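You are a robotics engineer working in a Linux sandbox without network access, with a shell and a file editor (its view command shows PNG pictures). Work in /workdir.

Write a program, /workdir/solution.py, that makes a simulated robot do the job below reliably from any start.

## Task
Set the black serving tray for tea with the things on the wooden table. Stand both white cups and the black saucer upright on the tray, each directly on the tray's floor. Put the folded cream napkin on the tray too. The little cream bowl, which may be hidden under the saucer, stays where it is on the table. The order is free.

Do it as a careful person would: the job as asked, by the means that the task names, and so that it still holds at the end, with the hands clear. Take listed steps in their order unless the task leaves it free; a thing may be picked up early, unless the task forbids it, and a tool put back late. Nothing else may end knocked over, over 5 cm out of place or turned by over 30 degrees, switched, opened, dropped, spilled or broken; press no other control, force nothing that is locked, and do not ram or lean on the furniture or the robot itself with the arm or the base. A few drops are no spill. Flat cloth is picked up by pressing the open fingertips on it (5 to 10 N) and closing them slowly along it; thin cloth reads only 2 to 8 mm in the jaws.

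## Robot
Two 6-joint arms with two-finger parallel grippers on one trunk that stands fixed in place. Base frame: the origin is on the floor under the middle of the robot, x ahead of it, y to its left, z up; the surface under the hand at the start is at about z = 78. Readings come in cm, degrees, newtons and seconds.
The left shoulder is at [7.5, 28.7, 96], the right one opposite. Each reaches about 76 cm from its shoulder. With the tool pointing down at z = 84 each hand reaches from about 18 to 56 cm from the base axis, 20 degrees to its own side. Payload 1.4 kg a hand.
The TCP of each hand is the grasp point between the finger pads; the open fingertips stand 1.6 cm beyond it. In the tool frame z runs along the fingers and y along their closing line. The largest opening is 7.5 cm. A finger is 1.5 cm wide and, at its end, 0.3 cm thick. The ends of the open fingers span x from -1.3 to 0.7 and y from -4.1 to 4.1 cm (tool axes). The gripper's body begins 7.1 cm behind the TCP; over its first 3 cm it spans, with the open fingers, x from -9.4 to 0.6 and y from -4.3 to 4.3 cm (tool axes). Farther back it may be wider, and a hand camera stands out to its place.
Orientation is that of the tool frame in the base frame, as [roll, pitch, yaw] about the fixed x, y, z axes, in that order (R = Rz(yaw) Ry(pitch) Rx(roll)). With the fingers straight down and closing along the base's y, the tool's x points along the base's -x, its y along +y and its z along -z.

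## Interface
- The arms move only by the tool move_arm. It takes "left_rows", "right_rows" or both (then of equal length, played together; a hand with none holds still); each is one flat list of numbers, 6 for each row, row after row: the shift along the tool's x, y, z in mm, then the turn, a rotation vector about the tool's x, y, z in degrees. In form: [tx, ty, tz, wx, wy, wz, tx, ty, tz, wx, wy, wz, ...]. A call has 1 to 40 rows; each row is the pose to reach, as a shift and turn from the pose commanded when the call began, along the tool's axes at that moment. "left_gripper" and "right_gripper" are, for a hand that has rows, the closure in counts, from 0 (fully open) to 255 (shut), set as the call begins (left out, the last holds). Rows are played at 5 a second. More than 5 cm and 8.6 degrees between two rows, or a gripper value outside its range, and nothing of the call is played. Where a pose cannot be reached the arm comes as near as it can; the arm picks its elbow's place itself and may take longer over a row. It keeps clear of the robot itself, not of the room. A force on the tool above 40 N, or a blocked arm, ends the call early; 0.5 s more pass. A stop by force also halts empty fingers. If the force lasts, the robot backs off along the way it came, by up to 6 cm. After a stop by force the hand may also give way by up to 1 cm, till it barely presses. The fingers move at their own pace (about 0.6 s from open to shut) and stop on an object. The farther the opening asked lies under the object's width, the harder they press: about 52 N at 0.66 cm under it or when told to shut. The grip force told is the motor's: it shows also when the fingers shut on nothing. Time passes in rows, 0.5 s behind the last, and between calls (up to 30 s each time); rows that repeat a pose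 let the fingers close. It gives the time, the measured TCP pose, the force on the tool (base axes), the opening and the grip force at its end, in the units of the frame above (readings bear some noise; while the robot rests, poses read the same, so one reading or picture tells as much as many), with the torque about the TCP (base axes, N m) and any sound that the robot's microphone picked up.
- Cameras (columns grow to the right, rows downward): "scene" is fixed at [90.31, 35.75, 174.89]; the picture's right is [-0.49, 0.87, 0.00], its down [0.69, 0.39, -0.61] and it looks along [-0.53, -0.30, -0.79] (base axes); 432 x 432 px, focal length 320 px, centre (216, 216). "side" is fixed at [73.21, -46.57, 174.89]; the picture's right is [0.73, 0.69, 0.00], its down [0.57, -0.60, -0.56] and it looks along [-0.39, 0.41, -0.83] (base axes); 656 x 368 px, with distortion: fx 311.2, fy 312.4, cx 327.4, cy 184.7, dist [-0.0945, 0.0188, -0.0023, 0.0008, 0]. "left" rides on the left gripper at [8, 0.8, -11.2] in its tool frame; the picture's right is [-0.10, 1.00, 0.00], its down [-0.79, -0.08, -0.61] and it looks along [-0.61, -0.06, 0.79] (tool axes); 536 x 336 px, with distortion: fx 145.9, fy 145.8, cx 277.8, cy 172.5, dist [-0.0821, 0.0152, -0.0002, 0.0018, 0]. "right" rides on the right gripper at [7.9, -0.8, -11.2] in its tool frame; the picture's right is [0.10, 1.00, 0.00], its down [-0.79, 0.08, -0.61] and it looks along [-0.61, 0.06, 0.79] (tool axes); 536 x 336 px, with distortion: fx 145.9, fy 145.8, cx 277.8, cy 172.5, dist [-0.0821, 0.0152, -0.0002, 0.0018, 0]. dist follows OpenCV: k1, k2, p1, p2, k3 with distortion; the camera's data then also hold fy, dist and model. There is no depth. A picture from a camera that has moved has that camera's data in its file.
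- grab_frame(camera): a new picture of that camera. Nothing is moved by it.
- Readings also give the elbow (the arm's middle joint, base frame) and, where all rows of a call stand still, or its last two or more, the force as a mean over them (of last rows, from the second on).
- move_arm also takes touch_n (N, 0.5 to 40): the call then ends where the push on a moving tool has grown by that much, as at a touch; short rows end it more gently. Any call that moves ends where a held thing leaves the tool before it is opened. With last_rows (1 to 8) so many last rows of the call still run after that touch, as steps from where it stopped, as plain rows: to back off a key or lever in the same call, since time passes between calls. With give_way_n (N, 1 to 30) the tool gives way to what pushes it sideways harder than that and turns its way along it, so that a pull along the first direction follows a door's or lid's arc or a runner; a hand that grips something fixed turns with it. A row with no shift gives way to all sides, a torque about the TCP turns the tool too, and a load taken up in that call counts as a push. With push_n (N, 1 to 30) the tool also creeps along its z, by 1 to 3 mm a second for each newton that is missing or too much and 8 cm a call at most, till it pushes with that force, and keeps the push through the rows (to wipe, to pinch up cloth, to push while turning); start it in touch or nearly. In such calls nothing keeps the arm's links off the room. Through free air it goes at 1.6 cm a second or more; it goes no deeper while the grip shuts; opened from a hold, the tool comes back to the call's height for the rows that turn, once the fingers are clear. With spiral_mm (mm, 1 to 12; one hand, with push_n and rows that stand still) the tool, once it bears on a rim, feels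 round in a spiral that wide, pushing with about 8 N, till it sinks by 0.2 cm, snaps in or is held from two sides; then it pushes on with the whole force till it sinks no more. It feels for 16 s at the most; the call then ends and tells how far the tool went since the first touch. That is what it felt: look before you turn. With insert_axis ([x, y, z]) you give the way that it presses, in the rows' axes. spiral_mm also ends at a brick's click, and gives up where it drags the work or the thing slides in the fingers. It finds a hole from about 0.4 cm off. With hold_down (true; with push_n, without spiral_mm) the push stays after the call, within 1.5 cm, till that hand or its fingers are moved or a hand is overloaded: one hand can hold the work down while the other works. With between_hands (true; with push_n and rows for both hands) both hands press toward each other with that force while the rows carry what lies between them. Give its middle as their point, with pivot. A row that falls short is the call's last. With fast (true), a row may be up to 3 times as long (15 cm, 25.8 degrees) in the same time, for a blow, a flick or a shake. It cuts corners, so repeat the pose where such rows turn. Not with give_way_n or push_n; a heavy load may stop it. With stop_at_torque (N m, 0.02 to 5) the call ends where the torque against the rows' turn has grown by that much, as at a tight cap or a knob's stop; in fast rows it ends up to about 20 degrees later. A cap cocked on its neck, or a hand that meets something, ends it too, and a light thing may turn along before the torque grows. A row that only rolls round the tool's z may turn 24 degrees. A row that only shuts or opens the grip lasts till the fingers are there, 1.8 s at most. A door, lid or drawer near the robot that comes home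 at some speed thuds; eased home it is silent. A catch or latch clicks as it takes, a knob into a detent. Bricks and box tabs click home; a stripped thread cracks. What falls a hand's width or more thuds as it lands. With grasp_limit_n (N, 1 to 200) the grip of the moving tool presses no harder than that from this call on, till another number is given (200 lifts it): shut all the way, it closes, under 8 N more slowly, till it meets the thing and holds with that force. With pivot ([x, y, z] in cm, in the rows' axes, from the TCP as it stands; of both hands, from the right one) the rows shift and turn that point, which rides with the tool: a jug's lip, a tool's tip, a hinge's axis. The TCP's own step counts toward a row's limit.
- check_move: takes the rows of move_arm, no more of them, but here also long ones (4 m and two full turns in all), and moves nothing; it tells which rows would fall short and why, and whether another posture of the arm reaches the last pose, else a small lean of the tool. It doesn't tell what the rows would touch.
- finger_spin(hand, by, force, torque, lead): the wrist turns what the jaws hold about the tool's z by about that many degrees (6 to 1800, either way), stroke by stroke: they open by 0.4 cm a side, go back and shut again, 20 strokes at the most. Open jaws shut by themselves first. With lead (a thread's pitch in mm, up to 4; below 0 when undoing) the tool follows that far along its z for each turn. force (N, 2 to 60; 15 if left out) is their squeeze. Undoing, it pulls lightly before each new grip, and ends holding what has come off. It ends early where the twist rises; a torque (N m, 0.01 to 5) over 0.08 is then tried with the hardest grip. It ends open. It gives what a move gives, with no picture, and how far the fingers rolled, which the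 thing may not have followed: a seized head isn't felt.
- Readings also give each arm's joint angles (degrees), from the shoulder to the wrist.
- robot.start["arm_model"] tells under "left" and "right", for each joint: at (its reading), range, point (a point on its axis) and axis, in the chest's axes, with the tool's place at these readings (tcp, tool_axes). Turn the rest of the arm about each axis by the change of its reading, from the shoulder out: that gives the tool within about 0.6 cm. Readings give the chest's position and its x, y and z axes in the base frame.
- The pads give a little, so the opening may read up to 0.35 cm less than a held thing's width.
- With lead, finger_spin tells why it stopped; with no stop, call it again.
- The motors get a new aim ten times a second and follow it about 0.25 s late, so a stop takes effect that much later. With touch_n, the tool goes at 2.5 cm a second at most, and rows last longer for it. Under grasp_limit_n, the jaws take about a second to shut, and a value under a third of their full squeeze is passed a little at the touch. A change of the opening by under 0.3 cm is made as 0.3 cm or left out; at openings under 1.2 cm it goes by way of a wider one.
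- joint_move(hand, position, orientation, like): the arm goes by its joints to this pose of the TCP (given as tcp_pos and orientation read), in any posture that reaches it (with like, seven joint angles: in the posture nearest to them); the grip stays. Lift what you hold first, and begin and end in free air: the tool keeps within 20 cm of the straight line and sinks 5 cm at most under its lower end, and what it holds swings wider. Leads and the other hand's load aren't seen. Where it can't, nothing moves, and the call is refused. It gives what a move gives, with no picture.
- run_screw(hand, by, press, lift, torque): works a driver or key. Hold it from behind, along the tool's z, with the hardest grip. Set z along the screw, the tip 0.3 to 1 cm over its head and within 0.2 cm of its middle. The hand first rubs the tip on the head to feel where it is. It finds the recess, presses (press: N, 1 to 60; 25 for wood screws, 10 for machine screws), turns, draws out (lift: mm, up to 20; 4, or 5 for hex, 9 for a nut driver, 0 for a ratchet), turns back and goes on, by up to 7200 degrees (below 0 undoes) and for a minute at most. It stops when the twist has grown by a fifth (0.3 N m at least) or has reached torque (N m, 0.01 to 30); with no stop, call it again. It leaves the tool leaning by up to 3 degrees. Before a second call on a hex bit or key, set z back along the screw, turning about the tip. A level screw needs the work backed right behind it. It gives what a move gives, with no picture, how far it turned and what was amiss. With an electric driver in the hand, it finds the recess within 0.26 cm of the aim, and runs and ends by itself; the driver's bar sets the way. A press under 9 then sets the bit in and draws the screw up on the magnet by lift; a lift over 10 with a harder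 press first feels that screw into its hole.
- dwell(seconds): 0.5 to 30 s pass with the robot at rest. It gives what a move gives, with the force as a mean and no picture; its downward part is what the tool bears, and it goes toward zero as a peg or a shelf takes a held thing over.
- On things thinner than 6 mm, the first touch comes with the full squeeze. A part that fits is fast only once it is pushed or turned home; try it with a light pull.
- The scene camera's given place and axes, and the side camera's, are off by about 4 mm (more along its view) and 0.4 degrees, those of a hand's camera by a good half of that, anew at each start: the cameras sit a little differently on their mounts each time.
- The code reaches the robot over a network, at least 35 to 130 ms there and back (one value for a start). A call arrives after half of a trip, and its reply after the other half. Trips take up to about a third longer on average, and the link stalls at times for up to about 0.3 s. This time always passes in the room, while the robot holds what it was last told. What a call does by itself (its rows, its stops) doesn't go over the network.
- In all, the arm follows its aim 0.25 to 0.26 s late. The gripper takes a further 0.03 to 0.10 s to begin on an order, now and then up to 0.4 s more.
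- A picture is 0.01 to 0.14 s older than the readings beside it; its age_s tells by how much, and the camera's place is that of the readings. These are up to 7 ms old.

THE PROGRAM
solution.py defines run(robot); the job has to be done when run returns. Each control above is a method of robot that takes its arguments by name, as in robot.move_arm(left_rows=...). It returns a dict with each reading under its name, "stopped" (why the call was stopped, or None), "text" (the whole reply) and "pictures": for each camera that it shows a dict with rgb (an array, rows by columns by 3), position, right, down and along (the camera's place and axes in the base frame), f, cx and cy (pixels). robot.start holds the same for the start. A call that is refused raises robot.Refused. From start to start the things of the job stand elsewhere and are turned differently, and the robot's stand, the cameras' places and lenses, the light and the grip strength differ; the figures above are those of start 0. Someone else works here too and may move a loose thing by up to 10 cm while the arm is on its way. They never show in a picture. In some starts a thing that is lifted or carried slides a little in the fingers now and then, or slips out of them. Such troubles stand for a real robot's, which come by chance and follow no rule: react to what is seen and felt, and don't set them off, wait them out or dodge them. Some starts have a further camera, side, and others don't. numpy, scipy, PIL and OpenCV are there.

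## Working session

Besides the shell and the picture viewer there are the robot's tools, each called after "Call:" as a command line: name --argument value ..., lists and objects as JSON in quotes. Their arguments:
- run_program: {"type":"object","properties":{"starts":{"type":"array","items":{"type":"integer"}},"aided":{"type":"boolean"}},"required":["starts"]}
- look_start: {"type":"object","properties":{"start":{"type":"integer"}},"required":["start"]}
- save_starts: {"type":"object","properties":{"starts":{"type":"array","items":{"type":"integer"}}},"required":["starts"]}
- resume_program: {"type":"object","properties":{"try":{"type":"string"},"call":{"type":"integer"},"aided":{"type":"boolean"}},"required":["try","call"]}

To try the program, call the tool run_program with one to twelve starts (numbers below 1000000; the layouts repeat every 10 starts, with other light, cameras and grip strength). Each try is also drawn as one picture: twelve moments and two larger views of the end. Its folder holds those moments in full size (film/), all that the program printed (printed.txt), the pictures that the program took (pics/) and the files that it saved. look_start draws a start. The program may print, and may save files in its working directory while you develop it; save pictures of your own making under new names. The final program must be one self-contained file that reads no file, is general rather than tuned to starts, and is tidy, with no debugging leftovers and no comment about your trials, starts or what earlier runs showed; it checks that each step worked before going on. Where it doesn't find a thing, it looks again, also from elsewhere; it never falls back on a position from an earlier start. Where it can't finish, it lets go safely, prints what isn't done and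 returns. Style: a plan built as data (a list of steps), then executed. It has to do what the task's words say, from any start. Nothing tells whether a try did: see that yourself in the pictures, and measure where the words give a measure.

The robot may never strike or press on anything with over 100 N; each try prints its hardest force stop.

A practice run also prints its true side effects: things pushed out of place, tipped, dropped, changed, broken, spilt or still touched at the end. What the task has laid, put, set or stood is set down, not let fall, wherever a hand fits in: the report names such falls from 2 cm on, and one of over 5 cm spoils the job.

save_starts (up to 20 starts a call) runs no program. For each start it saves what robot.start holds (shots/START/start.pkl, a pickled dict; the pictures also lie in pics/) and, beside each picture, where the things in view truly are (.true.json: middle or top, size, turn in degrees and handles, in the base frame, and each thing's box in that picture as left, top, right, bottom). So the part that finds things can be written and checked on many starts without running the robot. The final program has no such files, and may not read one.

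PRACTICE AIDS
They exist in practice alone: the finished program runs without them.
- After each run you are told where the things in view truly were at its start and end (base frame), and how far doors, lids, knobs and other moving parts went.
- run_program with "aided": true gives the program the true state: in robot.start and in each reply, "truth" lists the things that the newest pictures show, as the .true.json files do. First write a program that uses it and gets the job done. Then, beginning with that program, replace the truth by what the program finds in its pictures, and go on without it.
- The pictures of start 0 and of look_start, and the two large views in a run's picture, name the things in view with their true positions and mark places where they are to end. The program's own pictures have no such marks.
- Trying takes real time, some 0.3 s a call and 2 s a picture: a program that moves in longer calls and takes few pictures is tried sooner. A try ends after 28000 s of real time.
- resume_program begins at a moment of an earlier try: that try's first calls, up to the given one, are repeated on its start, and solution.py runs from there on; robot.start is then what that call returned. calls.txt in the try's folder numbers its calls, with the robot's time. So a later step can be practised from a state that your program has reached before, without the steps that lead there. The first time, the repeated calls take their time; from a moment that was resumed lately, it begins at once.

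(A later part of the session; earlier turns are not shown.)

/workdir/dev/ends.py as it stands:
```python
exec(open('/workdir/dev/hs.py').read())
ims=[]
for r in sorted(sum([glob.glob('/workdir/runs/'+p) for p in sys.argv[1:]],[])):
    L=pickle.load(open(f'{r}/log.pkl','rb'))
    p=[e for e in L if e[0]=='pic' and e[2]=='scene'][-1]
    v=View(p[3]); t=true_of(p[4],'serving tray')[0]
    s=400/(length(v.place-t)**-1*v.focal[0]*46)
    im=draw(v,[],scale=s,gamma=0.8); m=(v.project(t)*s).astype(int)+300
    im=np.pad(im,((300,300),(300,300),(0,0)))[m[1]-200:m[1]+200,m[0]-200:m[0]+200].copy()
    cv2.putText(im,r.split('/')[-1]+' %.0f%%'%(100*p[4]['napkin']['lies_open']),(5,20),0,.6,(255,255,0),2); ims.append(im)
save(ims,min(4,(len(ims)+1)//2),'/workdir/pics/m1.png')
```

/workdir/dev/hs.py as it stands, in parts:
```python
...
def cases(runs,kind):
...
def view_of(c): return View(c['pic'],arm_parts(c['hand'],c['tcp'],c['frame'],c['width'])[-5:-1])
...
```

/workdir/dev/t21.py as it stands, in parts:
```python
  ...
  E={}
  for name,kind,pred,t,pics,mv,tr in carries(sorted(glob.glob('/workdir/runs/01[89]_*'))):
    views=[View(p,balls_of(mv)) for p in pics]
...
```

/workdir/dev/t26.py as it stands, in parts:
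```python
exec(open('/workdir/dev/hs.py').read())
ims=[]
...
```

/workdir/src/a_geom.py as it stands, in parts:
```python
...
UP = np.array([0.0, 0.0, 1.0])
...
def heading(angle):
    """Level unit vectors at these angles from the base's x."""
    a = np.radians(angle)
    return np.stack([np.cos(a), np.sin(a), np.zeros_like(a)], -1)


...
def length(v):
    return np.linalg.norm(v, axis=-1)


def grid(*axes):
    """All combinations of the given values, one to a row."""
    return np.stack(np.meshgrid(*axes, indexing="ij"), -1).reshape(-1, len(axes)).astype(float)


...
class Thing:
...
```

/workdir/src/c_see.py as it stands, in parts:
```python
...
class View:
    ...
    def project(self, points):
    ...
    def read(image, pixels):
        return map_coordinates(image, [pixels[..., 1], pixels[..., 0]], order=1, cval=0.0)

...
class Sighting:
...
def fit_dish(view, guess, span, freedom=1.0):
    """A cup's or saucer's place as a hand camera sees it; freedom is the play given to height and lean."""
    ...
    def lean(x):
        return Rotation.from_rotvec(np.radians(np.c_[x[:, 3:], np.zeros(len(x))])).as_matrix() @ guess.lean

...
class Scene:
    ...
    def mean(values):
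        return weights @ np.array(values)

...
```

```bash
cd /workdir; cut -c1-230 runs/020_start24/dbg.txt | head -120
```

```text
1 r swing<travel t3 [ 19.5 -46.   98.1] el114 Fz 0.6 w 7.49 
2 l swing<travel t9 [19.5 46.  98. ] el114 Fz 1.6 w 7.49 
4 | SCENE | tray[41.   5.3 78. ] e[ 0.6 -0.9  0. ] y0 | saucer[ 52.3 -35.4  81. ] e[-0.7 -0.4  0. ] | napkin[ 72.3 -29.7  78. ] e[-0.7 -0.7] h[10.3  5.6] y67 | bowl[ 52.3 -35.4  78. ] e[-0.7 -0.4  0. ] | cup[58.9 33.7 78. ] e[-0.5
    ARRANGE saucer[33.  11.6] napkin[45.2 -2.4]y355 cup[51.8 12. ] cup[29.6 -1.8] gap 1.1
    TRANSFER right tilt 57 [-6.8  0.   1.8] 48.0 108.0
5 r swing<travel t16 [ 45.4 -43.3  91.9] el85 Fz 0.8 w 3.5 
6 r move<travel t17 [ 45.2 -43.1  90.5] el88 Fz 2.3 w 3.5 
    7 DISH [ 52.7 -34.1  81.2] e[-0.3  0.9  0.2] [ 1.6 -4.3] q0.63 s0.94
8 r move<pick_dish t19 [ 45.2 -42.1  84.7] el97 Fz 0.6 w 3.5 
    9 DISH [ 53.5 -35.   81.1] e[0.5 0.  0.1] [ 1.2 -4.5] q0.40 s0.88
Trying to stand the saucer on the tray: the saucer is not where it was.
10 r move<rise t20 [ 45.5 -42.   92.2] el92 Fz -1.4 w 3.5 
11 r swing<travel t24 [ 19.3 -46.2  98. ] el114 Fz 3.3 w 3.5 
13 | SCENE | tray[40.8  5.5 78. ] e[ 0.4 -0.7  0. ] y-1 | saucer[ 52.6 -35.4  81. ] e[-0.4 -0.4  0. ] | napkin[ 72.4 -29.8  78. ] e[-0.5 -0.7] h[10.3  5.6] y67 | bowl[ 52.6 -35.4  78. ] e[-0.4 -0.4  0. ] | cup[59.2 33.6 78. ] e[-0
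    ARRANGE saucer[32.9 11.9] napkin[44.9 -2.3]y354 cup[51.7 12. ] cup[29.3 -1.5] gap 1.1
    TRANSFER right tilt 57 [-6.8  0.   1.8] 48.0 96.0
14 r swing<travel t31 [ 45.5 -43.3  91.9] el85 Fz 0.0 w 3.5 
15 r move<travel t32 [ 45.5 -43.2  90.6] el87 Fz 1.6 w 3.5 
    16 DISH [ 52.5 -34.4  81.5] e[-0.5  0.6  0.5] [ 1.1 -4.2] q0.63 s0.93
17 r move<pick_dish t34 [ 45.  -42.3  84.9] el97 Fz 1.6 w 3.5 
    18 DISH [ 53.2 -35.1  81.3] e[ 0.2 -0.1  0.3] [ 1.7 -4.8] q0.41 s0.88
Trying to stand the saucer on the tray: the saucer is not where it was.
19 r move<rise t36 [ 45.3 -42.4  92.1] el91 Fz -1.5 w 3.5 
20 r swing<travel t40 [ 19.3 -46.1  98. ] el114 Fz 1.5 w 3.5 
22 | SCENE | tray[41.   5.4 78. ] e[ 0.6 -0.8  0. ] y-1 | saucer[ 52.2 -35.4  81. ] e[-0.8 -0.4  0. ] | napkin[ 72.2 -29.7  78. ] e[-0.7 -0.7] h[10.3  5.6] y67 | bowl[ 52.2 -35.4  78. ] e[-0.8 -0.4  0. ] | cup[58.9 33.7 78. ] e[-0
    ARRANGE saucer[33.1 11.9] napkin[45.  -2.3]y354 cup[51.8 11.9] cup[29.5 -1.5] gap 1.1
    TRANSFER right tilt 57 [-6.8  0.   1.8] 48.0 96.0
23 r swing<travel t46 [ 45.1 -43.2  91.8] el86 Fz 0.9 w 3.5 
24 r move<travel t47 [ 45.1 -43.1  90.7] el88 Fz 1.8 w 3.5 
    25 DISH [ 52.8 -34.1  81.2] e[-0.2  0.9  0.2] [ 1.6 -5. ] q0.63 s0.93
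26 r move<pick_dish t49 [ 45.4 -42.1  84.5] el97 Fz 1.8 w 3.5 
    27 DISH [ 53.9 -34.8  81. ] e[ 0.9  0.2 -0. ] [ 1.3 -5.3] q0.38 s0.88
Trying to stand the saucer on the tray: the saucer is not where it was.
28 r move<rise t51 [ 45.4 -42.1  92. ] el93 Fz -1.6 w 3.5 
29 r swing<travel t55 [ 19.5 -46.   98.1] el114 Fz 1.3 w 3.5 
31 | SCENE | tray[40.8  5.4 78. ] e[ 0.4 -0.8  0. ] y-1 | saucer[ 52.6 -35.4  81. ] e[-0.4 -0.4  0. ] | napkin[ 72.4 -29.7  78. ] e[-0.5 -0.7] h[10.3  5.5] y67 | bowl[ 52.6 -35.4  78. ] e[-0.4 -0.4  0. ] | cup[59.2 33.7 78. ] e[-0
    ARRANGE saucer[32.8 11.9] napkin[44.8 -2.4]y354 cup[51.6 11.9] cup[29.2 -1.5] gap 1.1
    TRANSFER right tilt 57 [-6.8  0.   1.8] 48.0 96.0
32 r swing<travel t62 [ 45.5 -43.5  91.8] el84 Fz 0.4 w 3.5 
33 r move<travel t62 [ 45.4 -43.1  90.6] el87 Fz 1.8 w 3.5 
    34 DISH [ 52.5 -34.4  81.4] e[-0.5  0.6  0.4] [ 1.4 -3.8] q0.64 s0.93
35 r move<pick_dish t64 [ 45.2 -42.2  84.9] el97 Fz 1.5 w 3.5 
    36 DISH [ 53.  -35.1  81.4] e[ 0.  -0.1  0.4] [ 1.4 -4.6] q0.42 s0.88
Trying to stand the saucer on the tray: the saucer is not where it was.
37 r move<rise t66 [ 45.4 -42.3  92.1] el91 Fz -2.4 w 3.5 
38 r swing<travel t70 [ 19.2 -46.2  97.9] el114 Fz 1.9 w 3.5 
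40 | SCENE | tray[41.   5.3 78. ] e[ 0.6 -0.9  0. ] y0 | saucer[ 52.2 -35.4  81. ] e[-0.8 -0.4  0. ] | napkin[ 72.2 -29.8  78. ] e[-0.8 -0.7] h[10.3  5.6] y67 | bowl[ 52.2 -35.4  78. ] e[-0.8 -0.4  0. ] | cup[58.9 33.7 78. ] e[-0.
    ARRANGE saucer[32.9 11.6] napkin[45.2 -2.4]y355 cup[51.8 12. ] cup[29.6 -1.8] gap 1.1
    TRANSFER right tilt 57 [-6.8  0.   1.8] 48.0 108.0
41 r swing<travel t76 [ 45.3 -43.4  91.9] el85 Fz 0.4 w 3.5 
42 r move<travel t78 [ 45.  -43.1  90.7] el88 Fz 2.2 w 3.5 
    43 DISH [ 52.6 -34.3  81.4] e[-0.4  0.7  0.4] [ 1.8 -4.2] q0.63 s0.93
44 r move<pick_dish t79 [ 45.1 -42.1  84.7] el97 Fz 1.8 w 3.5 
    45 DISH [ 53.6 -34.9  81.1] e[0.6 0.1 0.1] [ 1.7 -4.6] q0.41 s0.88
Trying to stand the saucer on the tray: the saucer is not where it was.
46 r move<rise t81 [ 45.2 -42.2  92.2] el92 Fz -1.9 w 3.5 
47 r swing<travel t85 [ 19.4 -46.1  97.9] el115 Fz 0.1 w 3.5 
49 | SCENE | tray[40.8  5.5 78. ] e[ 0.4 -0.7  0. ] y-0 | saucer[ 52.5 -35.4  81. ] e[-0.5 -0.4  0. ] | napkin[ 72.3 -29.8  78. ] e[-0.6 -0.7] h[10.3  5.5] y67 | bowl[ 52.5 -35.4  78. ] e[-0.5 -0.4  0. ] | cup[59.1 33.7 78. ] e[-0
    DRAG [-10. -20.   0.]
50 r swing<travel t92 [ 68.6 -30.9  92.1] el44 Fz 0.0 w 0.0 
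51 r move<travel t93 [ 69.5 -31.   87.4] el46 Fz 1.1 w 0.0 
    52 PLUMB [ 1.  -4.9]
    NAPKIN shift [0.  1.6 0. ] e[-0.6  0.9]
53 r move<slide_napkin t96 [ 70.7 -29.5  81.2] el47 Fz 2.1 w 0.0 
54 r touch_down<slide_napkin t98 [ 70.9 -29.5  78. ] el48 Fz 1.9 w 0.0 
55 r move<slide_napkin t107 [ 62.1 -47.1  78.2] el65 Fz 1.7 w 0.0  [saucer [  52.   -35.5   81.  -103.     0. ]] [napkin [ 64.5 -46.3  79.1  27. ]]
56 r move<slide_napkin t109 [ 61.2 -49.5  78.3] el63 Fz 4.0 w 0.0  [napkin [ 63.6 -48.6  79.2  27. ]]
57 r move<slide_napkin t111 [ 60.6 -49.6  81. ] el58 Fz -1.7 w 0.0 
58 r move<rise t113 [ 60.7 -49.5  91.7] el44 Fz -1.6 w 0.0 
59 r swing<travel t118 [ 19.5 -46.1  98.5] el113 Fz 2.6 w 0.0 
61 | SCENE | tray[40.8  5.5 78. ] e[ 0.4 -0.7  0. ] y-1 | saucer[ 51.5 -36.4  81. ] e[-0.5 -0.9  0. ] | napkin[ 62.9 -49.5  78. ] e[-0.7 -0.9] h[10.4  5.5] y73 | bowl[ 51.5 -36.4  78. ] e[-1.5 -1.4  0. ] | cup[59.2 33.6 78. ] e[-0
    DRAG [0. 0. 0.]
    ARRANGE napkin[44.8 -2.3]y354 saucer[32.9 12. ] cup[51.8 11.7] cup[29.2 -1.4] gap 1.1
62 r swing<travel t125 [ 58.9 -54.   92. ] el47 Fz -2.0 w 7.49 
63 r move<travel t127 [ 61.  -54.5  87.5] el42 Fz -1.2 w 7.49 
    64 PLUMB [ 0.3 -4.6]
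    NAPKIN shift [0.3 1.5 0. ] e[-0.4  0.6]
65 r move<pinch_napkin t129 [ 61.4 -53.3  82.5] el41 Fz 1.2 w 7.49 
    66 PLUMB [ 0.1 -4.9]
67 r move<pinch_napkin t131 [ 60.8 -53.   79.2] el45 Fz 1.2 w 7.49 
68 r press<press_until t132 [ 60.8 -53.   79. ] el45 Fz 3.8 w 7.49 
69 r press<press_until t134 [ 60.8 -53.   78.9] el46 Fz 6.7 w 7.49 
70 r press<press_until t136 [ 60.7 -52.9  78.9] el46 Fz 8.8 w 7.49 
71 r grip<pinch_napkin t137 [ 60.9 -52.9  78.9] el45 Fz 8.2 w 5.97  [napkin [ 63.6 -49.   79.7  26. ]]
72 r grip<pinch_napkin t139 [ 61.  -52.8  78.8] el46 Fz 7.5 w 4.33  [napkin [ 63.6 -49.2  80.2  24. ]]
73 r grip<pinch_napkin t140 [ 61.  -52.7  78.8] el46 Fz 7.9 w 2.81  [napkin [ 63.4 -49.   80.9  23. ]]
74 r grip<pinch_napkin t142 [ 61.1 -52.6  78.9] el46 Fz 8.0 w 1.41  [napkin [ 63.2 -48.9  81.5  21. ]]
75 r grip<pinch_napkin t148 [ 61.1 -52.7  78.9] el46 Fz 7.7 w 0.61  [napkin [ 63.1 -48.8  81.8  21. ]]
76 r press<pinch_napkin t150 [ 61.3 -52.8  79.1] el43 Fz 2.2 w 0.42 
77 r move<pinch_napkin t153 [ 61.1 -50.4  85.1] el49 Fz 0.1 w 0.38  [napkin [ 63.  -47.8  87.9  16. ]]
78 r move<pinch_napkin t157 [ 58.9 -44.3  97.6] el53 Fz -1.9 w 0.38  [napkin [ 59.2 -44.4 100.4   6. ]]
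79 r swing<lay_napkin t164 [34.4 -1.6 97.6] el85 Fz 0.0 w 0.38  [napkin [ 33.7  -0.6 100.4   6. ]]
    82 PLUMB [ 3.7 -2.5]
83 r lay_napkin<set_napkin t172 [49.  -2.6 80.3] el60 Fz 1.9 w 0.38  [napkin [43.5 -1.  83.2 20. ]]
84 r press<press_until t174 [49.  -2.5 80. ] el60 Fz 3.0 w 0.38  [napkin [43.6 -1.  82.9 20. ]]
85 r grip<lay_napkin t175 [48.8 -2.6 79.8] el60 Fz 1.4 w 1.48  [napkin [43.6 -1.  82.6 21. ]]
86 r press<press_until t177 [48.7 -2.7 79.7] el60 Fz 4.6 w 1.48 
87 r grip<lay_napkin t178 [48.8 -2.7 79.7] el60 Fz 4.4 w 3.0  [napkin [43.6 -1.3 82.4 22. ]]
88 r grip<lay_napkin t180 [49.1 -2.6 79.7] el60 Fz 5.0 w 4.48  [napkin [43.3 -1.1 82.4 22. ]]
89 r grip<lay_napkin t181 [49.1 -2.6 79.7] el60 Fz 5.1 w 5.97  [napkin [42.7 -0.9 82.3 23. ]]
90 r grip<lay_napkin t182 [49.1 -2.6 79.7] el60 Fz 5.4 w 7.49  [napkin [42.2 -0.8 82.2 23. ]]
91 r press<lay_napkin t184 [48.8 -2.7 79.8] el59 Fz 0.7 w 7.49 
92 r move<lay_napkin t186 [48.9 -2.6 84.7] el54 Fz -1.7 w 7.49 
93 r move<rise t188 [47.2 -3.7 91.9] el49 Fz -2.6 w 7.49 
94 r swing<travel t197 [ 25.1 -45.6  99.1] el105 Fz 1.6 w 7.49 
95 r swing<travel t198 [ 19.5 -46.   98. ] el114 Fz 1.1 w 7.49 
97 | SCENE | tray[40.8  5.5 78. ] e[ 0.4 -0.7  0. ] y-1 | saucer[ 51.6 -36.3  81. ] e[-0.4 -0.8  0. ] | napkin[40.6 -1.  78.3] e[-1.4 -0.1] h[8.4 5.7] y3 | bowl[ 51.6 -36.3  78. ] e[-1.4 -1.3  0. ] | cup[59.2 33.7 78. ] e[-0.3 -0.
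    ARRANGE cup[52.6 12.3] saucer[35.9 13. ] cup[27.6 -1.9] gap -0.3
    TRANSFER left tilt 21 [-0.3  4.3  5. ] 24.0 60.0
98 l swing<travel t206 [57.3 37.2 92.2] el46 Fz -2.8 w 4.41 
99 l move<travel t207 [57.1 37.5 90.6] el50 Fz 0.7 w 4.41 
    100 DISH [60.2 33.6 77.7] e[ 0.8 -0.4 -0.3] y2 [-2.5 -0.5] q0.61 s0.94
101 l move<pick_dish t208 [58.1 38.2 87.8] el52 Fz 2.2 w 4.41 
    102 DISH [60.2 33.9 77.7] e[ 0.7 -0.2 -0.3] y2 [-2.7 -1. ] q0.58 s0.92
103 l move<pick_dish t211 [58.  37.8 82.7] el62 Fz 2.2 w 4.41 
104 l grip<pick_dish t214 [58.  37.7 82.3] el62 Fz 0.8 w 0.76 
    CARRY top 4.5
105 l move<bring_dish t216 [57.4 37.6 85.1] el57 Fz -3.4 w 0.72  [small cup [  59.1   34.    80.5 -142.     5. ]]
106 l move<bring_dish t217 [58.  37.9 86.2] el57 Fz -3.7 w 0.72  [small cup [  59.7   34.1   81.8 -142.     3. ]]
107 l bring_dish<set_dish t220 [48.2 14.5 86.1] el85 Fz -1.8 w 0.72  [small cup [  51.6   13.    81.8 -108.     4. ]]
```

```bash
cd /workdir; cut -c1-230 runs/020_start20/dbg.txt | head -100
```

```text
1 r swing<travel t5 [ 19.5 -45.9  98. ] el114 Fz 2.4 w 7.52 
2 l swing<travel t10 [19.5 46.1 98. ] el114 Fz 2.0 w 7.52 
4 | SCENE | tray[45.7 10.5 78. ] e[ 1.2 -0.5  0. ] y1 | saucer[ 53.6 -30.   81. ] e[ 0.6 -0.   0. ] | napkin[ 73.4 -24.   78. ] e[0.4 0.1] h[10.1  5.5] y67 | bowl[ 53.6 -30.   78. ] e[ 0.6 -0.   0. ] | cup[ 33.8 -30.6  78. ] e[ 0.
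    ARRANGE saucer[52.9 15.2] napkin[47.6  2.5]y350 cup[33.1  4.7] cup[37.6 19.8] gap 0.9
    TRANSFER right tilt 57 [-6.8  0.   1.8] 312.0 12.0
5 r swing<travel t19 [ 46.4 -22.   91.9] el97 Fz -0.2 w 3.52 
6 r move<travel t20 [ 46.3 -22.2  90.8] el99 Fz 2.6 w 3.52 
    7 DISH [ 53.  -30.9  80.3] e[ 0.  -0.9 -0.7] [-2.4  4.5] q0.76 s0.94
8 r move<pick_dish t21 [ 46.3 -23.4  84.6] el101 Fz 0.7 w 3.52 
    9 DISH [ 53.4 -30.8  80.4] e[ 0.4 -0.8 -0.6] [-2.7  5.2] q0.68 s0.89
10 r move<pick_dish t24 [ 48.8 -25.8  82.1] el101 Fz 1.9 w 3.52 
11 r grip<pick_dish t27 [ 49.  -26.   82.6] el100 Fz 2.0 w 0.52  [saucer [ 53.2 -30.   81.  -89.    3. ]] [tasting bowl [ 53.1 -30.   78.1 -90.    3. ]]
    CARRY top 6.5
12 r move<bring_dish t28 [ 48.9 -25.7  84.9] el99 Fz -3.3 w 0.52  [saucer [ 53.1 -29.5  82.6 -87.    9. ]] [tasting bowl [ 53. -30.  78. -89.   0.]]
13 r move<bring_dish t30 [ 49.1 -25.8  86.4] el99 Fz -4.0 w 0.52  [saucer [ 53.3 -29.9  84.4 -88.    6. ]]
14 r bring_dish<set_dish t32 [ 52.2 -14.5  86.3] el91 Fz -0.4 w 0.0  [saucer [ 59.3 -20.1  78.  -80.    0. ]] stopped in row 8 (right hand): the held thing left the tool; the commanded pose is now the measured one
Trying to stand the saucer on the tray: the right arm stopped: stopped in row 8 (right hand): the held thing left the tool; the commanded pose is now the measured one.
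15 r grip<let_go t34 [ 52.2 -14.5  86.3] el91 Fz 0.4 w 2.4 
16 r move<rise t35 [ 52.1 -14.6  92.2] el87 Fz -2.6 w 2.4 
17 r swing<travel t44 [ 21.8 -47.   97.6] el113 Fz 2.3 w 2.4 
18 r swing<travel t45 [ 19.4 -46.1  97.9] el114 Fz -0.6 w 2.4 
20 | SCENE | tray[45.7 10.6 78. ] e[ 1.2 -0.4  0. ] y1 | saucer[ 59.9 -20.1  78. ] e[0.6 0.  0. ] | napkin[ 73.4 -24.   78. ] e[0.4 0.1] h[10.1  5.5] y67 | bowl[ 53.1 -30.4  78. ] e[ 0.3 -0.2  0. ] | cup[ 33.8 -30.6  78. ] e[ 0.1 
    ARRANGE saucer[52.7 15.2] napkin[47.5  2.4]y350 cup[33.   4.8] cup[37.6 19.9] gap 0.9
    TRANSFER left tilt 57 [-6.8  0.   1.8] 336.0 12.0
21 l swing<travel t56 [56.9 21.3 95.2] el83 Fz -0.1 w 2.16 
22 l swing<travel t61 [ 50.4 -15.8  91.6] el66 Fz -0.3 w 2.16 
23 l move<travel t62 [ 50.1 -15.6  87.7] el70 Fz 1.2 w 2.16 
    24 DISH [ 58.7 -20.2  79.2] e[-0.6 -0.1  1.2] [-3.2 -1.9] q0.59 s0.82
25 l move<pick_dish t64 [ 49.  -15.6  82.9] el78 Fz 2.9 w 2.16 
    26 DISH [ 58.5 -20.   79.2] e[-0.8  0.1  1.2] [-3.2 -1.4] q0.63 s0.89
27 l move<pick_dish t66 [ 52.6 -17.4  81.3] el62 Fz 3.2 w 2.16 
28 l grip<pick_dish t69 [ 52.5 -17.4  81.1] el62 Fz 1.7 w 0.56  [saucer [ 59.3 -20.2  78.1 -81.    2. ]]
    CARRY top 6.0
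29 l move<bring_dish t71 [ 51.9 -16.6  83.5] el63 Fz -4.2 w 0.56  [saucer [ 58.6 -19.5  79.8 -81.    5. ]]
30 l move<bring_dish t72 [ 52.4 -17.1  85.3] el62 Fz -4.2 w 0.56  [saucer [ 59.1 -20.1  82.  -81.    2. ]]
31 l bring_dish<set_dish t76 [45.8 12.9 84.3] el128 Fz -4.8 w 0.56  [saucer [ 53.2  14.   81.7 -46.    0. ]]
    HELD [ 0.7 -0.7  0. ] true e[-0.8  0.4 -0.5]
    PLACE [52.  15.9 78.3]
34 l move<release_dish t78 [44.6 14.3 83.6] el132 Fz -0.8 w 0.56  [saucer [ 52.1  15.5  81.1 -45.    2. ]]
35 l touch_down<release_dish t81 [44.9 14.3 80.6] el132 Fz 2.3 w 0.56  [saucer [ 52.4  15.5  78.4 -45.    2. ]]
36 l grip<release_dish t83 [45.1 14.2 80.9] el131 Fz 2.6 w 1.56  [saucer [ 52.4  15.6  78.3 -45.    0. ]]
37 l move<release_dish t85 [41.5 13.5 83.1] el135 Fz -2.0 w 1.56 
38 l move<rise t87 [41.6 13.3 92.4] el130 Fz -2.0 w 1.56 
39 l swing<travel t96 [22.9 46.6 97.6] el114 Fz -3.1 w 1.56 
40 l swing<travel t98 [19.7 46.1 98.1] el114 Fz 0.7 w 1.56 
42 | SCENE | tray[45.9 10.5 78. ] e[ 1.4 -0.5  0. ] y1 | saucer[52.9 15.3 78.3] e[ 0.5 -0.3  0. ] | napkin[ 73.4 -24.   78. ] e[0.4 0. ] h[10.1  5.5] y67 | bowl[ 53.2 -30.3  78. ] e[ 0.4 -0.1 -0. ] | cup[ 33.8 -30.6  78. ] e[ 0.2 
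    DRAG [-6.  4.  0.]
43 r swing<travel t108 [ 62.9 -36.5  94.7] el60 Fz -3.3 w 0.0 
44 r swing<travel t111 [ 70.3 -23.8  92.5] el48 Fz 1.2 w 0.0 
45 r move<travel t112 [ 70.8 -23.5  87.4] el49 Fz 2.0 w 0.0 
    46 PLUMB [ 1.2 -2.4]
    NAPKIN shift [-0.7 -1.3  0. ] e[-0.3 -1.3]
47 r move<slide_napkin t114 [ 70.5 -24.9  81. ] el60 Fz 2.4 w 0.0 
48 r touch_down<slide_napkin t117 [ 71.1 -24.9  78.5] el61 Fz 3.9 w 0.0  [napkin [ 73.5 -23.9  79.   27. ]]
49 r move<slide_napkin t121 [ 65.5 -21.   78.6] el83 Fz -0.7 w 0.0  [napkin [ 68.2 -20.5  79.   27. ]]
50 r move<slide_napkin t123 [ 64.8 -20.9  81.1] el78 Fz -2.6 w 0.0  [napkin [ 67.9 -20.6  79.4  27. ]]
51 r move<rise t125 [ 64.7 -20.9  92.1] el68 Fz -2.4 w 0.0 
52 r swing<travel t134 [ 26.4 -48.4  98. ] el106 Fz 1.7 w 0.0 
53 r swing<travel t136 [ 19.5 -46.1  98. ] el114 Fz 0.6 w 0.0 
55 | SCENE | tray[45.7 10.5 78. ] e[ 1.2 -0.5  0. ] y1 | saucer[53.  15.3 78.3] e[ 0.6 -0.3  0. ] | napkin[ 68.5 -20.9  78. ] e[ 0.6 -0.3] h[10.3  5.6] y61 | bowl[ 53.1 -30.3  78. ] e[ 0.3 -0.1  0. ] | cup[ 33.8 -30.6  78. ] e[ 0.
    DRAG [0. 0. 0.]
    ARRANGE napkin[38.7  4.2]y350 cup[54.2  1.1] cup[37.6 19.3] gap 1.1
56 r swing<travel t144 [ 62.6 -25.5  92.1] el44 Fz 1.5 w 7.48 
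57 r move<travel t145 [ 63.2 -25.7  87.4] el50 Fz 1.4 w 7.48 
    58 PLUMB [ 0.4 -3.9]
    NAPKIN shift [-0.9 -0.   0. ] e[-0.3 -0.3]
59 r move<pinch_napkin t148 [ 64.8 -25.5  82.8] el36 Fz 2.3 w 7.48 
    60 PLUMB [ 0.6 -3.7]
61 r move<pinch_napkin t150 [ 64.4 -25.5  79.3] el42 Fz 2.0 w 7.48 
62 r press<press_until t151 [ 64.5 -25.5  79.3] el41 Fz 4.9 w 7.48 
63 r press<press_until t153 [ 64.5 -25.4  79.2] el42 Fz 7.7 w 7.48 
64 r grip<pinch_napkin t154 [ 64.6 -25.3  79.2] el41 Fz 7.0 w 6.0  [napkin [ 67.9 -20.9  79.8  26. ]]
65 r grip<pinch_napkin t156 [ 64.7 -25.2  79.2] el41 Fz 8.3 w 4.44  [napkin [ 67.8 -21.1  80.6  25. ]]
66 r grip<pinch_napkin t157 [ 64.8 -25.2  79.2] el42 Fz 8.1 w 2.96  [napkin [ 67.8 -21.1  81.3  23. ]]
67 r grip<pinch_napkin t159 [ 64.9 -25.3  79.2] el42 Fz 7.8 w 1.52  [napkin [ 67.7 -21.1  81.4  21. ]]
68 r grip<pinch_napkin t165 [ 64.9 -25.2  79.2] el42 Fz 7.1 w 0.56  [napkin [ 67.9 -20.7  81.5  21. ]]
69 r press<pinch_napkin t167 [ 65.1 -25.4  79.4] el39 Fz 0.7 w 0.4 
70 r move<pinch_napkin t170 [ 62.4 -23.3  85.6] el51 Fz -3.0 w 0.4  [napkin [ 65.3 -20.9  87.7  16. ]]
71 r move<pinch_napkin t174 [ 57.9 -20.4  98.1] el48 Fz -2.1 w 0.4  [napkin [ 58.6 -20.3 100.3   5. ]]
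72 r swing<lay_napkin t181 [28.4  5.7 97.5] el83 Fz 1.4 w 0.4  [napkin [27.1  6.1 99.3  5. ]]
75 pic  [napkin [27.1  6.  99.4  5. ]]
    75 PLUMB [ 1.2 -2.4]
76 r lay_napkin<set_napkin t189 [42.8  3.5 80.4] el74 Fz 2.2 w 0.4  [napkin [37.4  4.8 82.5 19. ]]
77 r press<press_until t191 [42.7  3.5 80.2] el75 Fz 2.8 w 0.4 
78 r press<press_until t192 [42.7  3.4 80.1] el75 Fz 4.9 w 0.4 
79 r grip<lay_napkin t194 [42.8  3.4 79.9] el75 Fz 5.1 w 1.48  [napkin [37.6  4.8 81.9 21. ]]
80 r grip<lay_napkin t195 [42.9  3.4 80. ] el75 Fz 5.2 w 2.96  [napkin [37.3  4.9 81.8 22. ]]
81 r grip<lay_napkin t196 [43.   3.5 80. ] el75 Fz 4.7 w 4.48  [napkin [36.9  5.  81.7 22. ]]
82 r grip<lay_napkin t198 [43.1  3.5 80. ] el75 Fz 5.1 w 5.96  [napkin [36.3  5.1 81.6 23. ]]
83 r grip<lay_napkin t199 [43.1  3.5 80. ] el75 Fz 4.8 w 7.44  [napkin [35.7  5.2 81.5 23. ]]
84 r press<lay_napkin t201 [42.9  3.5 80. ] el74 Fz 3.4 w 7.48 
85 r move<lay_napkin t203 [42.6  3.3 84.7] el68 Fz -1.6 w 7.48 
86 r move<rise t205 [42.6  3.2 92.1] el54 Fz -3.6 w 7.48 
87 r swing<travel t214 [ 30.4 -43.   99.1] el100 Fz 1.7 w 7.48 
88 r swing<travel t216 [ 19.5 -46.   97.8] el114 Fz -1.7 w 7.48 
90 | SCENE | tray[45.7 10.6 78. ] e[ 1.2 -0.4  0. ] y0 | saucer[53.1 15.3 78.3] e[ 0.7 -0.3  0. ] | napkin[35.6  5.3 78.3] e[0.1 0. ] h[8.8 5.6] y355 | bowl[ 53.2 -30.3  78. ] e[ 0.4 -0.1  0. ] | cup[ 33.8 -30.5  78. ] e[ 0.1 -0.1
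    ARRANGE cup[54.2  1.3] cup[37.6 18.6] gap 2.3
    TRANSFER right tilt 40 [-0.2 -4.3  4.9] 48.0 36.0
91 r swing<travel t227 [ 36.6 -33.6  91.6] el119 Fz 0.6 w 4.36 
    92 DISH [ 33.2 -30.5  78.6] e[-0.5 -0.1  0.6] y0 [0.5 2.7] q0.69 s1.00
```

```bash
cd /workdir; cat dev/ld.py; grep -h -B3 "Trying" runs/020_start2[389]/dbg.txt | cut -c1-200 | head -70
```

```text
import pickle, json, glob, sys, time
import numpy as np
np.set_printoptions(precision=2,suppress=True,linewidth=170)
for _f in sorted(glob.glob('/workdir/src/[a-y]_*.py')): exec(compile(open(_f).read(),_f,'exec'))
def load(s):
    st=pickle.load(open(f'/workdir/shots/{s}/start.pkl','rb'))
    tr={t['name']:t for f in glob.glob(f'/workdir/shots/{s}/pics/*.true.json') for t in json.load(open(f))['things']}
    return st,tr
def pose_of(st,h): return np.array(st[h+'_tcp_pos']),Rotation.from_euler('xyz',st[h+'_orientation'],degrees=True).as_matrix()
def balls_of(st): return [c for h in('left','right') for c in arm_parts(h,*pose_of(st,h),st[h+'_width'])]
def true_things(tr):
    o={}
    o['tray']=Thing('tray',np.r_[tr['serving tray']['centre'][:2],78],tr['serving tray']['yaw'])
    o['saucer']=Thing('saucer',np.r_[tr['saucer']['centre'][:2],tr['saucer']['foot_top_z'][0]])
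    if 'tasting bowl' in tr: o['bowl']=Thing('bowl',np.r_[tr['tasting bowl']['centre'][:2],78])
    for n in('large cup','small cup'):
        t=tr[n]; o[n]=Thing('cup',np.r_[t['centre'][:2],t['foot_top_z'][0]]-1.35*heading(t['yaw']),t['yaw'])
    c=np.array(tr['napkin']['corners'])[:,:2]; (x,y),(a,b),ang=cv2.minAreaRect(c.astype(np.float32))
    o['napkin']=Thing('napkin',np.r_[c.mean(0),78],(ang if a>b else ang+90))
    return o
    74 DISH [44.5 27.4 77.9] e[ 0.4  0.4 -0.1] y3 [ 0.7 -1.3] q0.68 s1.00
75 l move<pick_dish t180 [47.3 30.2 88. ] el112 Fz 2.4 w 4.39 
    76 DISH [43.7 27.  78.3] e[-0.4  0.1  0.3] y3 [-1.2  3.9] q0.39 s1.00
Trying to stand the first cup on the tray: the cup is not where it was.
--
    82 DISH [44.4 27.3 77.9] e[ 0.4  0.4 -0.1] y3 [ 0.5 -1.2] q0.70 s1.00
83 l move<pick_dish t199 [47.2 30.2 87.7] el112 Fz 1.9 w 4.39 
    84 DISH [43.9 27.3 78.2] e[-0.1  0.3  0.2] y3 [-0.   1.6] q0.44 s1.00
Trying to stand the first cup on the tray: the cup is not where it was.
--
    90 DISH [44.4 27.3 77.9] e[ 0.4  0.4 -0.1] y3 [ 0.5 -1. ] q0.70 s1.00
91 l move<pick_dish t217 [47.2 30.1 88. ] el112 Fz 1.1 w 4.39 
    92 DISH [43.8 27.3 78.3] e[-0.3  0.4  0.3] y3 [-0.2  2.8] q0.40 s1.00
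Trying to stand the first cup on the tray: the cup is not where it was.
--
    98 DISH [44.4 27.3 77.9] e[ 0.4  0.4 -0.1] y3 [ 0.7 -1.4] q0.69 s1.00
99 l move<pick_dish t235 [47.  30.2 87.9] el113 Fz 2.2 w 4.39 
    100 DISH [43.8 27.2 78.3] e[-0.2  0.3  0.3] y3 [-0.3  2.7] q0.40 s1.00
Trying to stand the first cup on the tray: the cup is not where it was.
--
    107 DISH [44.4 27.3 77.9] e[ 0.3  0.4 -0.1] y3 [ 0.6 -1.6] q0.66 s1.00
108 l move<pick_dish t255 [47.2 30.2 87.9] el113 Fz 1.9 w 4.39 
    109 DISH [43.9 27.2 78.2] e[-0.2  0.3  0.2] y3 [-0.5  1.9] q0.39 s1.00
Trying to stand the first cup on the tray: the cup is not where it was.
--
    116 DISH [44.4 27.3 77.9] e[ 0.3  0.4 -0.1] y3 [ 0.7 -1.6] q0.66 s1.00
117 l move<pick_dish t275 [47.1 30.1 87.9] el113 Fz 2.6 w 4.39 
    118 DISH [43.9 27.2 78.2] e[-0.1  0.3  0.2] y3 [-0.7  1.2] q0.38 s1.00
Trying to stand the second cup on the tray: the cup is not where it was.
--
    125 DISH [44.4 27.3 77.9] e[ 0.4  0.4 -0.1] y3 [ 0.5 -1.6] q0.67 s1.00
126 l move<pick_dish t295 [47.2 30.2 88. ] el113 Fz 1.5 w 4.39 
    127 DISH [43.9 27.2 78.2] e[-0.1  0.3  0.2] y3 [-0.6  1.4] q0.41 s1.00
Trying to stand the second cup on the tray: the cup is not where it was.
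--
    133 DISH [44.4 27.4 77.9] e[ 0.4  0.5 -0.1] y3 [ 0.8 -1. ] q0.68 s1.00
134 l move<pick_dish t314 [47.3 30.2 87.9] el112 Fz 1.0 w 4.39 
    135 DISH [43.8 27.1 78.3] e[-0.3  0.1  0.3] y3 [-1.   2.8] q0.40 s1.00
Trying to stand the second cup on the tray: the cup is not where it was.
--
    142 DISH [44.5 27.3 77.9] e[ 0.4  0.4 -0.1] y3 [ 0.6 -2.1] q0.67 s1.00
143 l move<pick_dish t334 [47.1 30.  88. ] el114 Fz 2.5 w 4.39 
    144 DISH [44.  27.2 78.2] e[-0.1  0.3  0.2] y3 [-0.4  1.6] q0.38 s1.00
Trying to stand the second cup on the tray: the cup is not where it was.
--
    150 DISH [44.4 27.4 78. ] e[ 0.4  0.4 -0. ] y3 [ 0.8 -1.4] q0.69 s1.00
151 l move<pick_dish t352 [47.2 30.1 87.9] el113 Fz 2.5 w 4.39 
    152 DISH [43.8 27.2 78.3] e[-0.2  0.3  0.3] y3 [-0.4  2.5] q0.41 s1.00
Trying to stand the second cup on the tray: the cup is not where it was.
--
73 l swing<travel t185 [48.8 38.5 92. ] el68 Fz -2.7 w 4.42 
74 l move<travel t186 [49.  38.5 90.8] el69 Fz 2.5 w 4.42  [small cup [  45.7   42.8   78.  -171.     0. ]]
    75 DISH [43.8 39.4 75.6] e[-2.1 -3.6 -2.4] y6 [-0.9 -2.3] q0.14 s1.00
Trying to stand the first cup on the tray: the cup is not where it was.
--
    90 DISH [ 26.6 -42.4  79.6] e[-1.6  0.   1.6] y-3 [1.1 4. ] q0.79 s0.92
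91 r move<pick_dish t205 [ 30.8 -44.7  89.2] el108 Fz 1.9 w 4.4  [large cup [ 30.2 -49.7  78.  140.    0. ]]
    92 DISH [ 26.7 -41.5  79.6] e[-3.5  8.2  1.6] y-5 [ 3.1 -4.8] q0.18 s0.86
Trying to stand the second cup on the tray: the cup is not where it was.
```

```bash
cd /workdir; export OMP_NUM_THREADS=1 OPENBLAS_NUM_THREADS=1; python3 dev/ends.py '020_*'; ls runs/020_start20; cat runs/020_start20/printed.txt
```

```text
calls.txt
dbg.txt
film
film.png
log.pkl
pics
printed.txt
solution.py
14 Trying to stand the saucer on the tray: the right arm stopped: stopped in row 8 (right hand): the held thing left the tool; the commanded pose is now the measured one.
97 Trying to stand the first cup on the tray: the right arm stopped: stopped in row 6 (right hand): the held thing left the tool; the commanded pose is now the measured one.
138 The tray is set.
```

View /workdir/pics/m1.png

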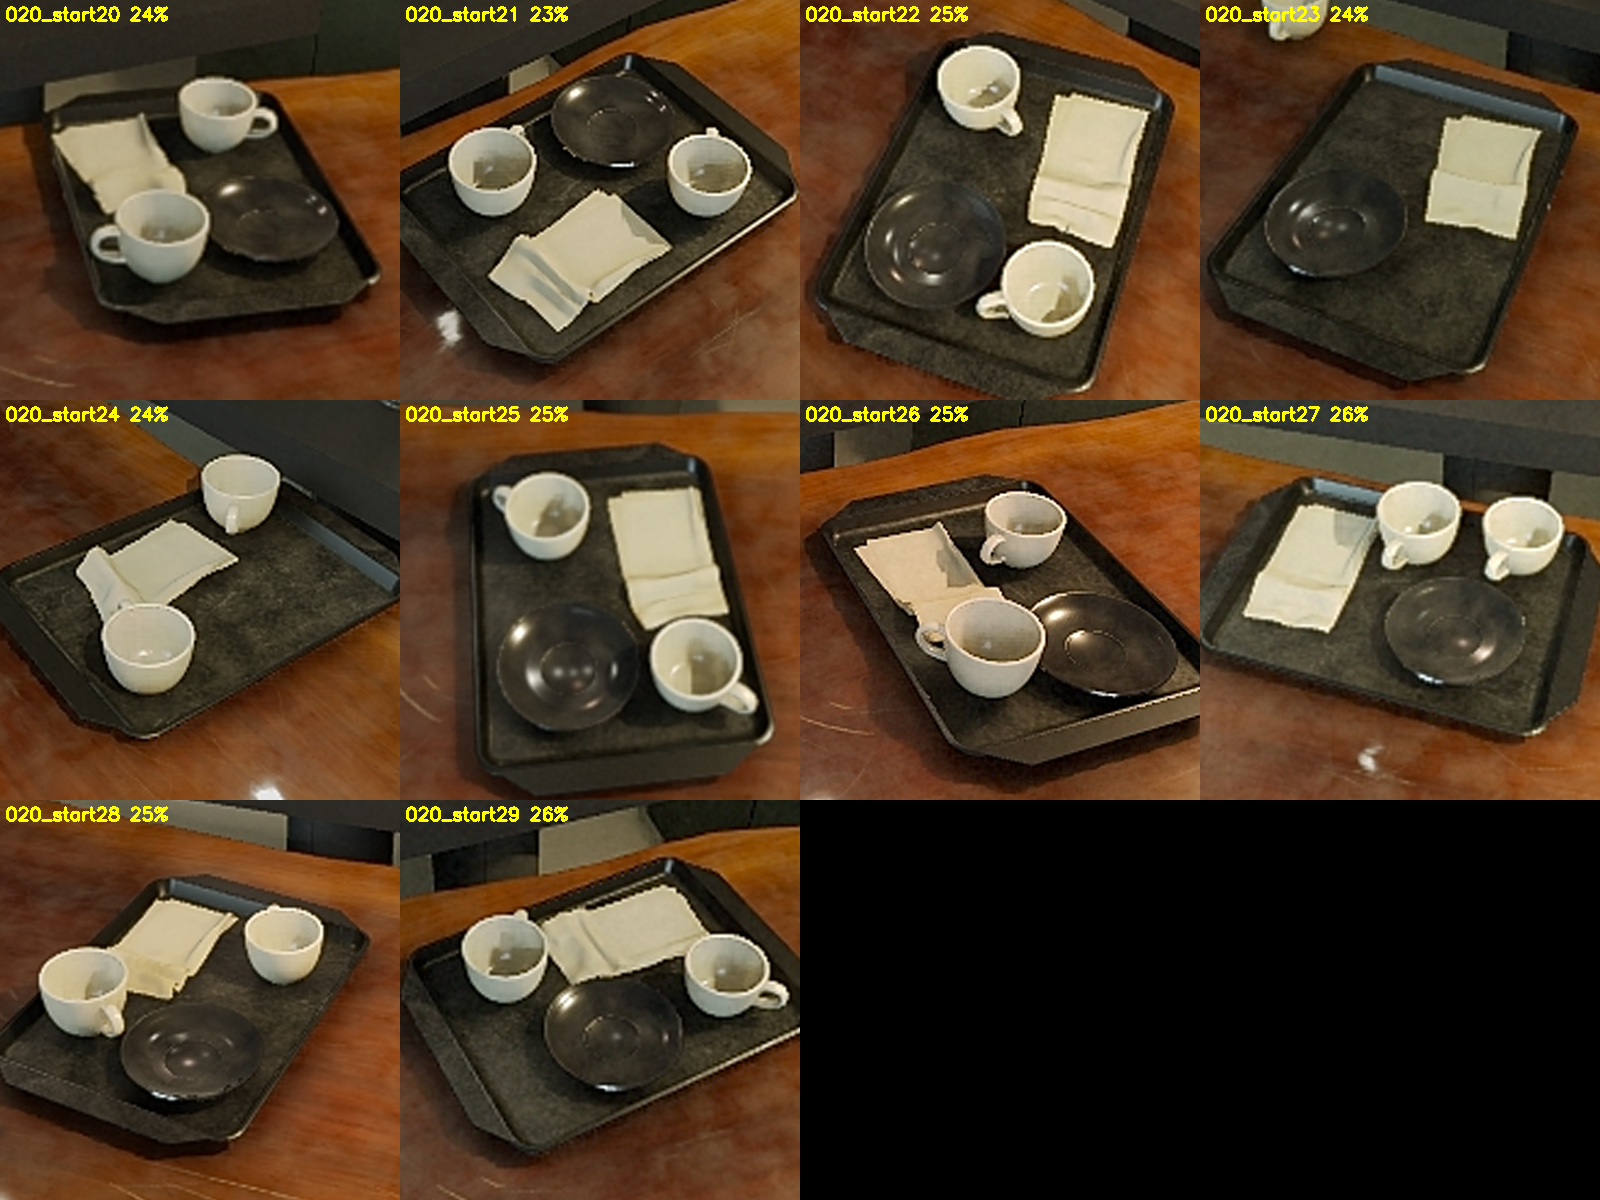

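```bash
cd /workdir; export OMP_NUM_THREADS=1 OPENBLAS_NUM_THREADS=1; cat > dev/t27.py <<'EOF'
exec(open('/workdir/dev/hs.py').read())
# cup: outline quality and rim ridge, for right and displaced guesses
runs=sorted(glob.glob('/workdir/runs/01[89]_*')+glob.glob('/workdir/runs/020_*'))
ring=heading(np.arange(0,360,9)); rim=6.6*UP
def ridge(v,t):
    on,within,below=(v.project((r*ring+rim)@t.lean.T+t.foot) for r in (4.42,3.8,5.0))
    r=v.read(v.light,on)-(v.read(v.light,within)+v.read(v.light,below))/2
    return (v.read(v.open,on)*r/(np.abs(r)+1)).mean()
rng=np.random.default_rng(0); good=[];bad=[]
seen=set()
for c in cases(runs,'cup'):
    if c['tilt']>3: continue
    key=(c['run'],tuple(np.round(c['tcp']/2)))
    if key in seen: continue
    seen.add(key)
    v=view_of(c); low=c['tcp'][2]<89.5
    if length(c['true']-c['guess'])>3: continue
    span=1.4 if low else 3.5
    s=fit_dish(v,Thing('cup',c['guess'].copy()),span); good.append((low,s.quality,ridge(v,s.thing),length((s.thing.foot-c['true'])[:2])))
    for k in range(2):
        d=rng.uniform(3.5,10)*heading(rng.uniform(0,360))
        s=fit_dish(v,Thing('cup',c['guess']+d),span); bad.append((low,s.quality,ridge(v,s.thing),length((s.thing.foot-c['true'])[:2]),s.seen))
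good=np.array(good);bad=np.array(bad); bad=bad[bad[:,3]>2]
import matplotlib; matplotlib.use('Agg'); import matplotlib.pyplot as P
f,a=P.subplots(1,2,figsize=(12,5))
for l in (0,1):
    a[l].plot(*good[good[:,0]==l][:,1:3].T,'g.'); a[l].plot(*bad[bad[:,0]==l][:,1:3].T,'r.'); a[l].grid(); a[l].set_title(['high','low'][l])
P.savefig('/workdir/pics/m1.png')
EOF
time python3 dev/t27.py
```

```text
Traceback (most recent call last):
  File "/workdir/dev/t27.py", line 24, in <module>
    import matplotlib; matplotlib.use('Agg'); import matplotlib.pyplot as P
    ^^^^^^^^^^^^^^^^^
ModuleNotFoundError: No module named 'matplotlib'

real	0m51.671s
user	0m50.907s
sys	0m0.682s
```

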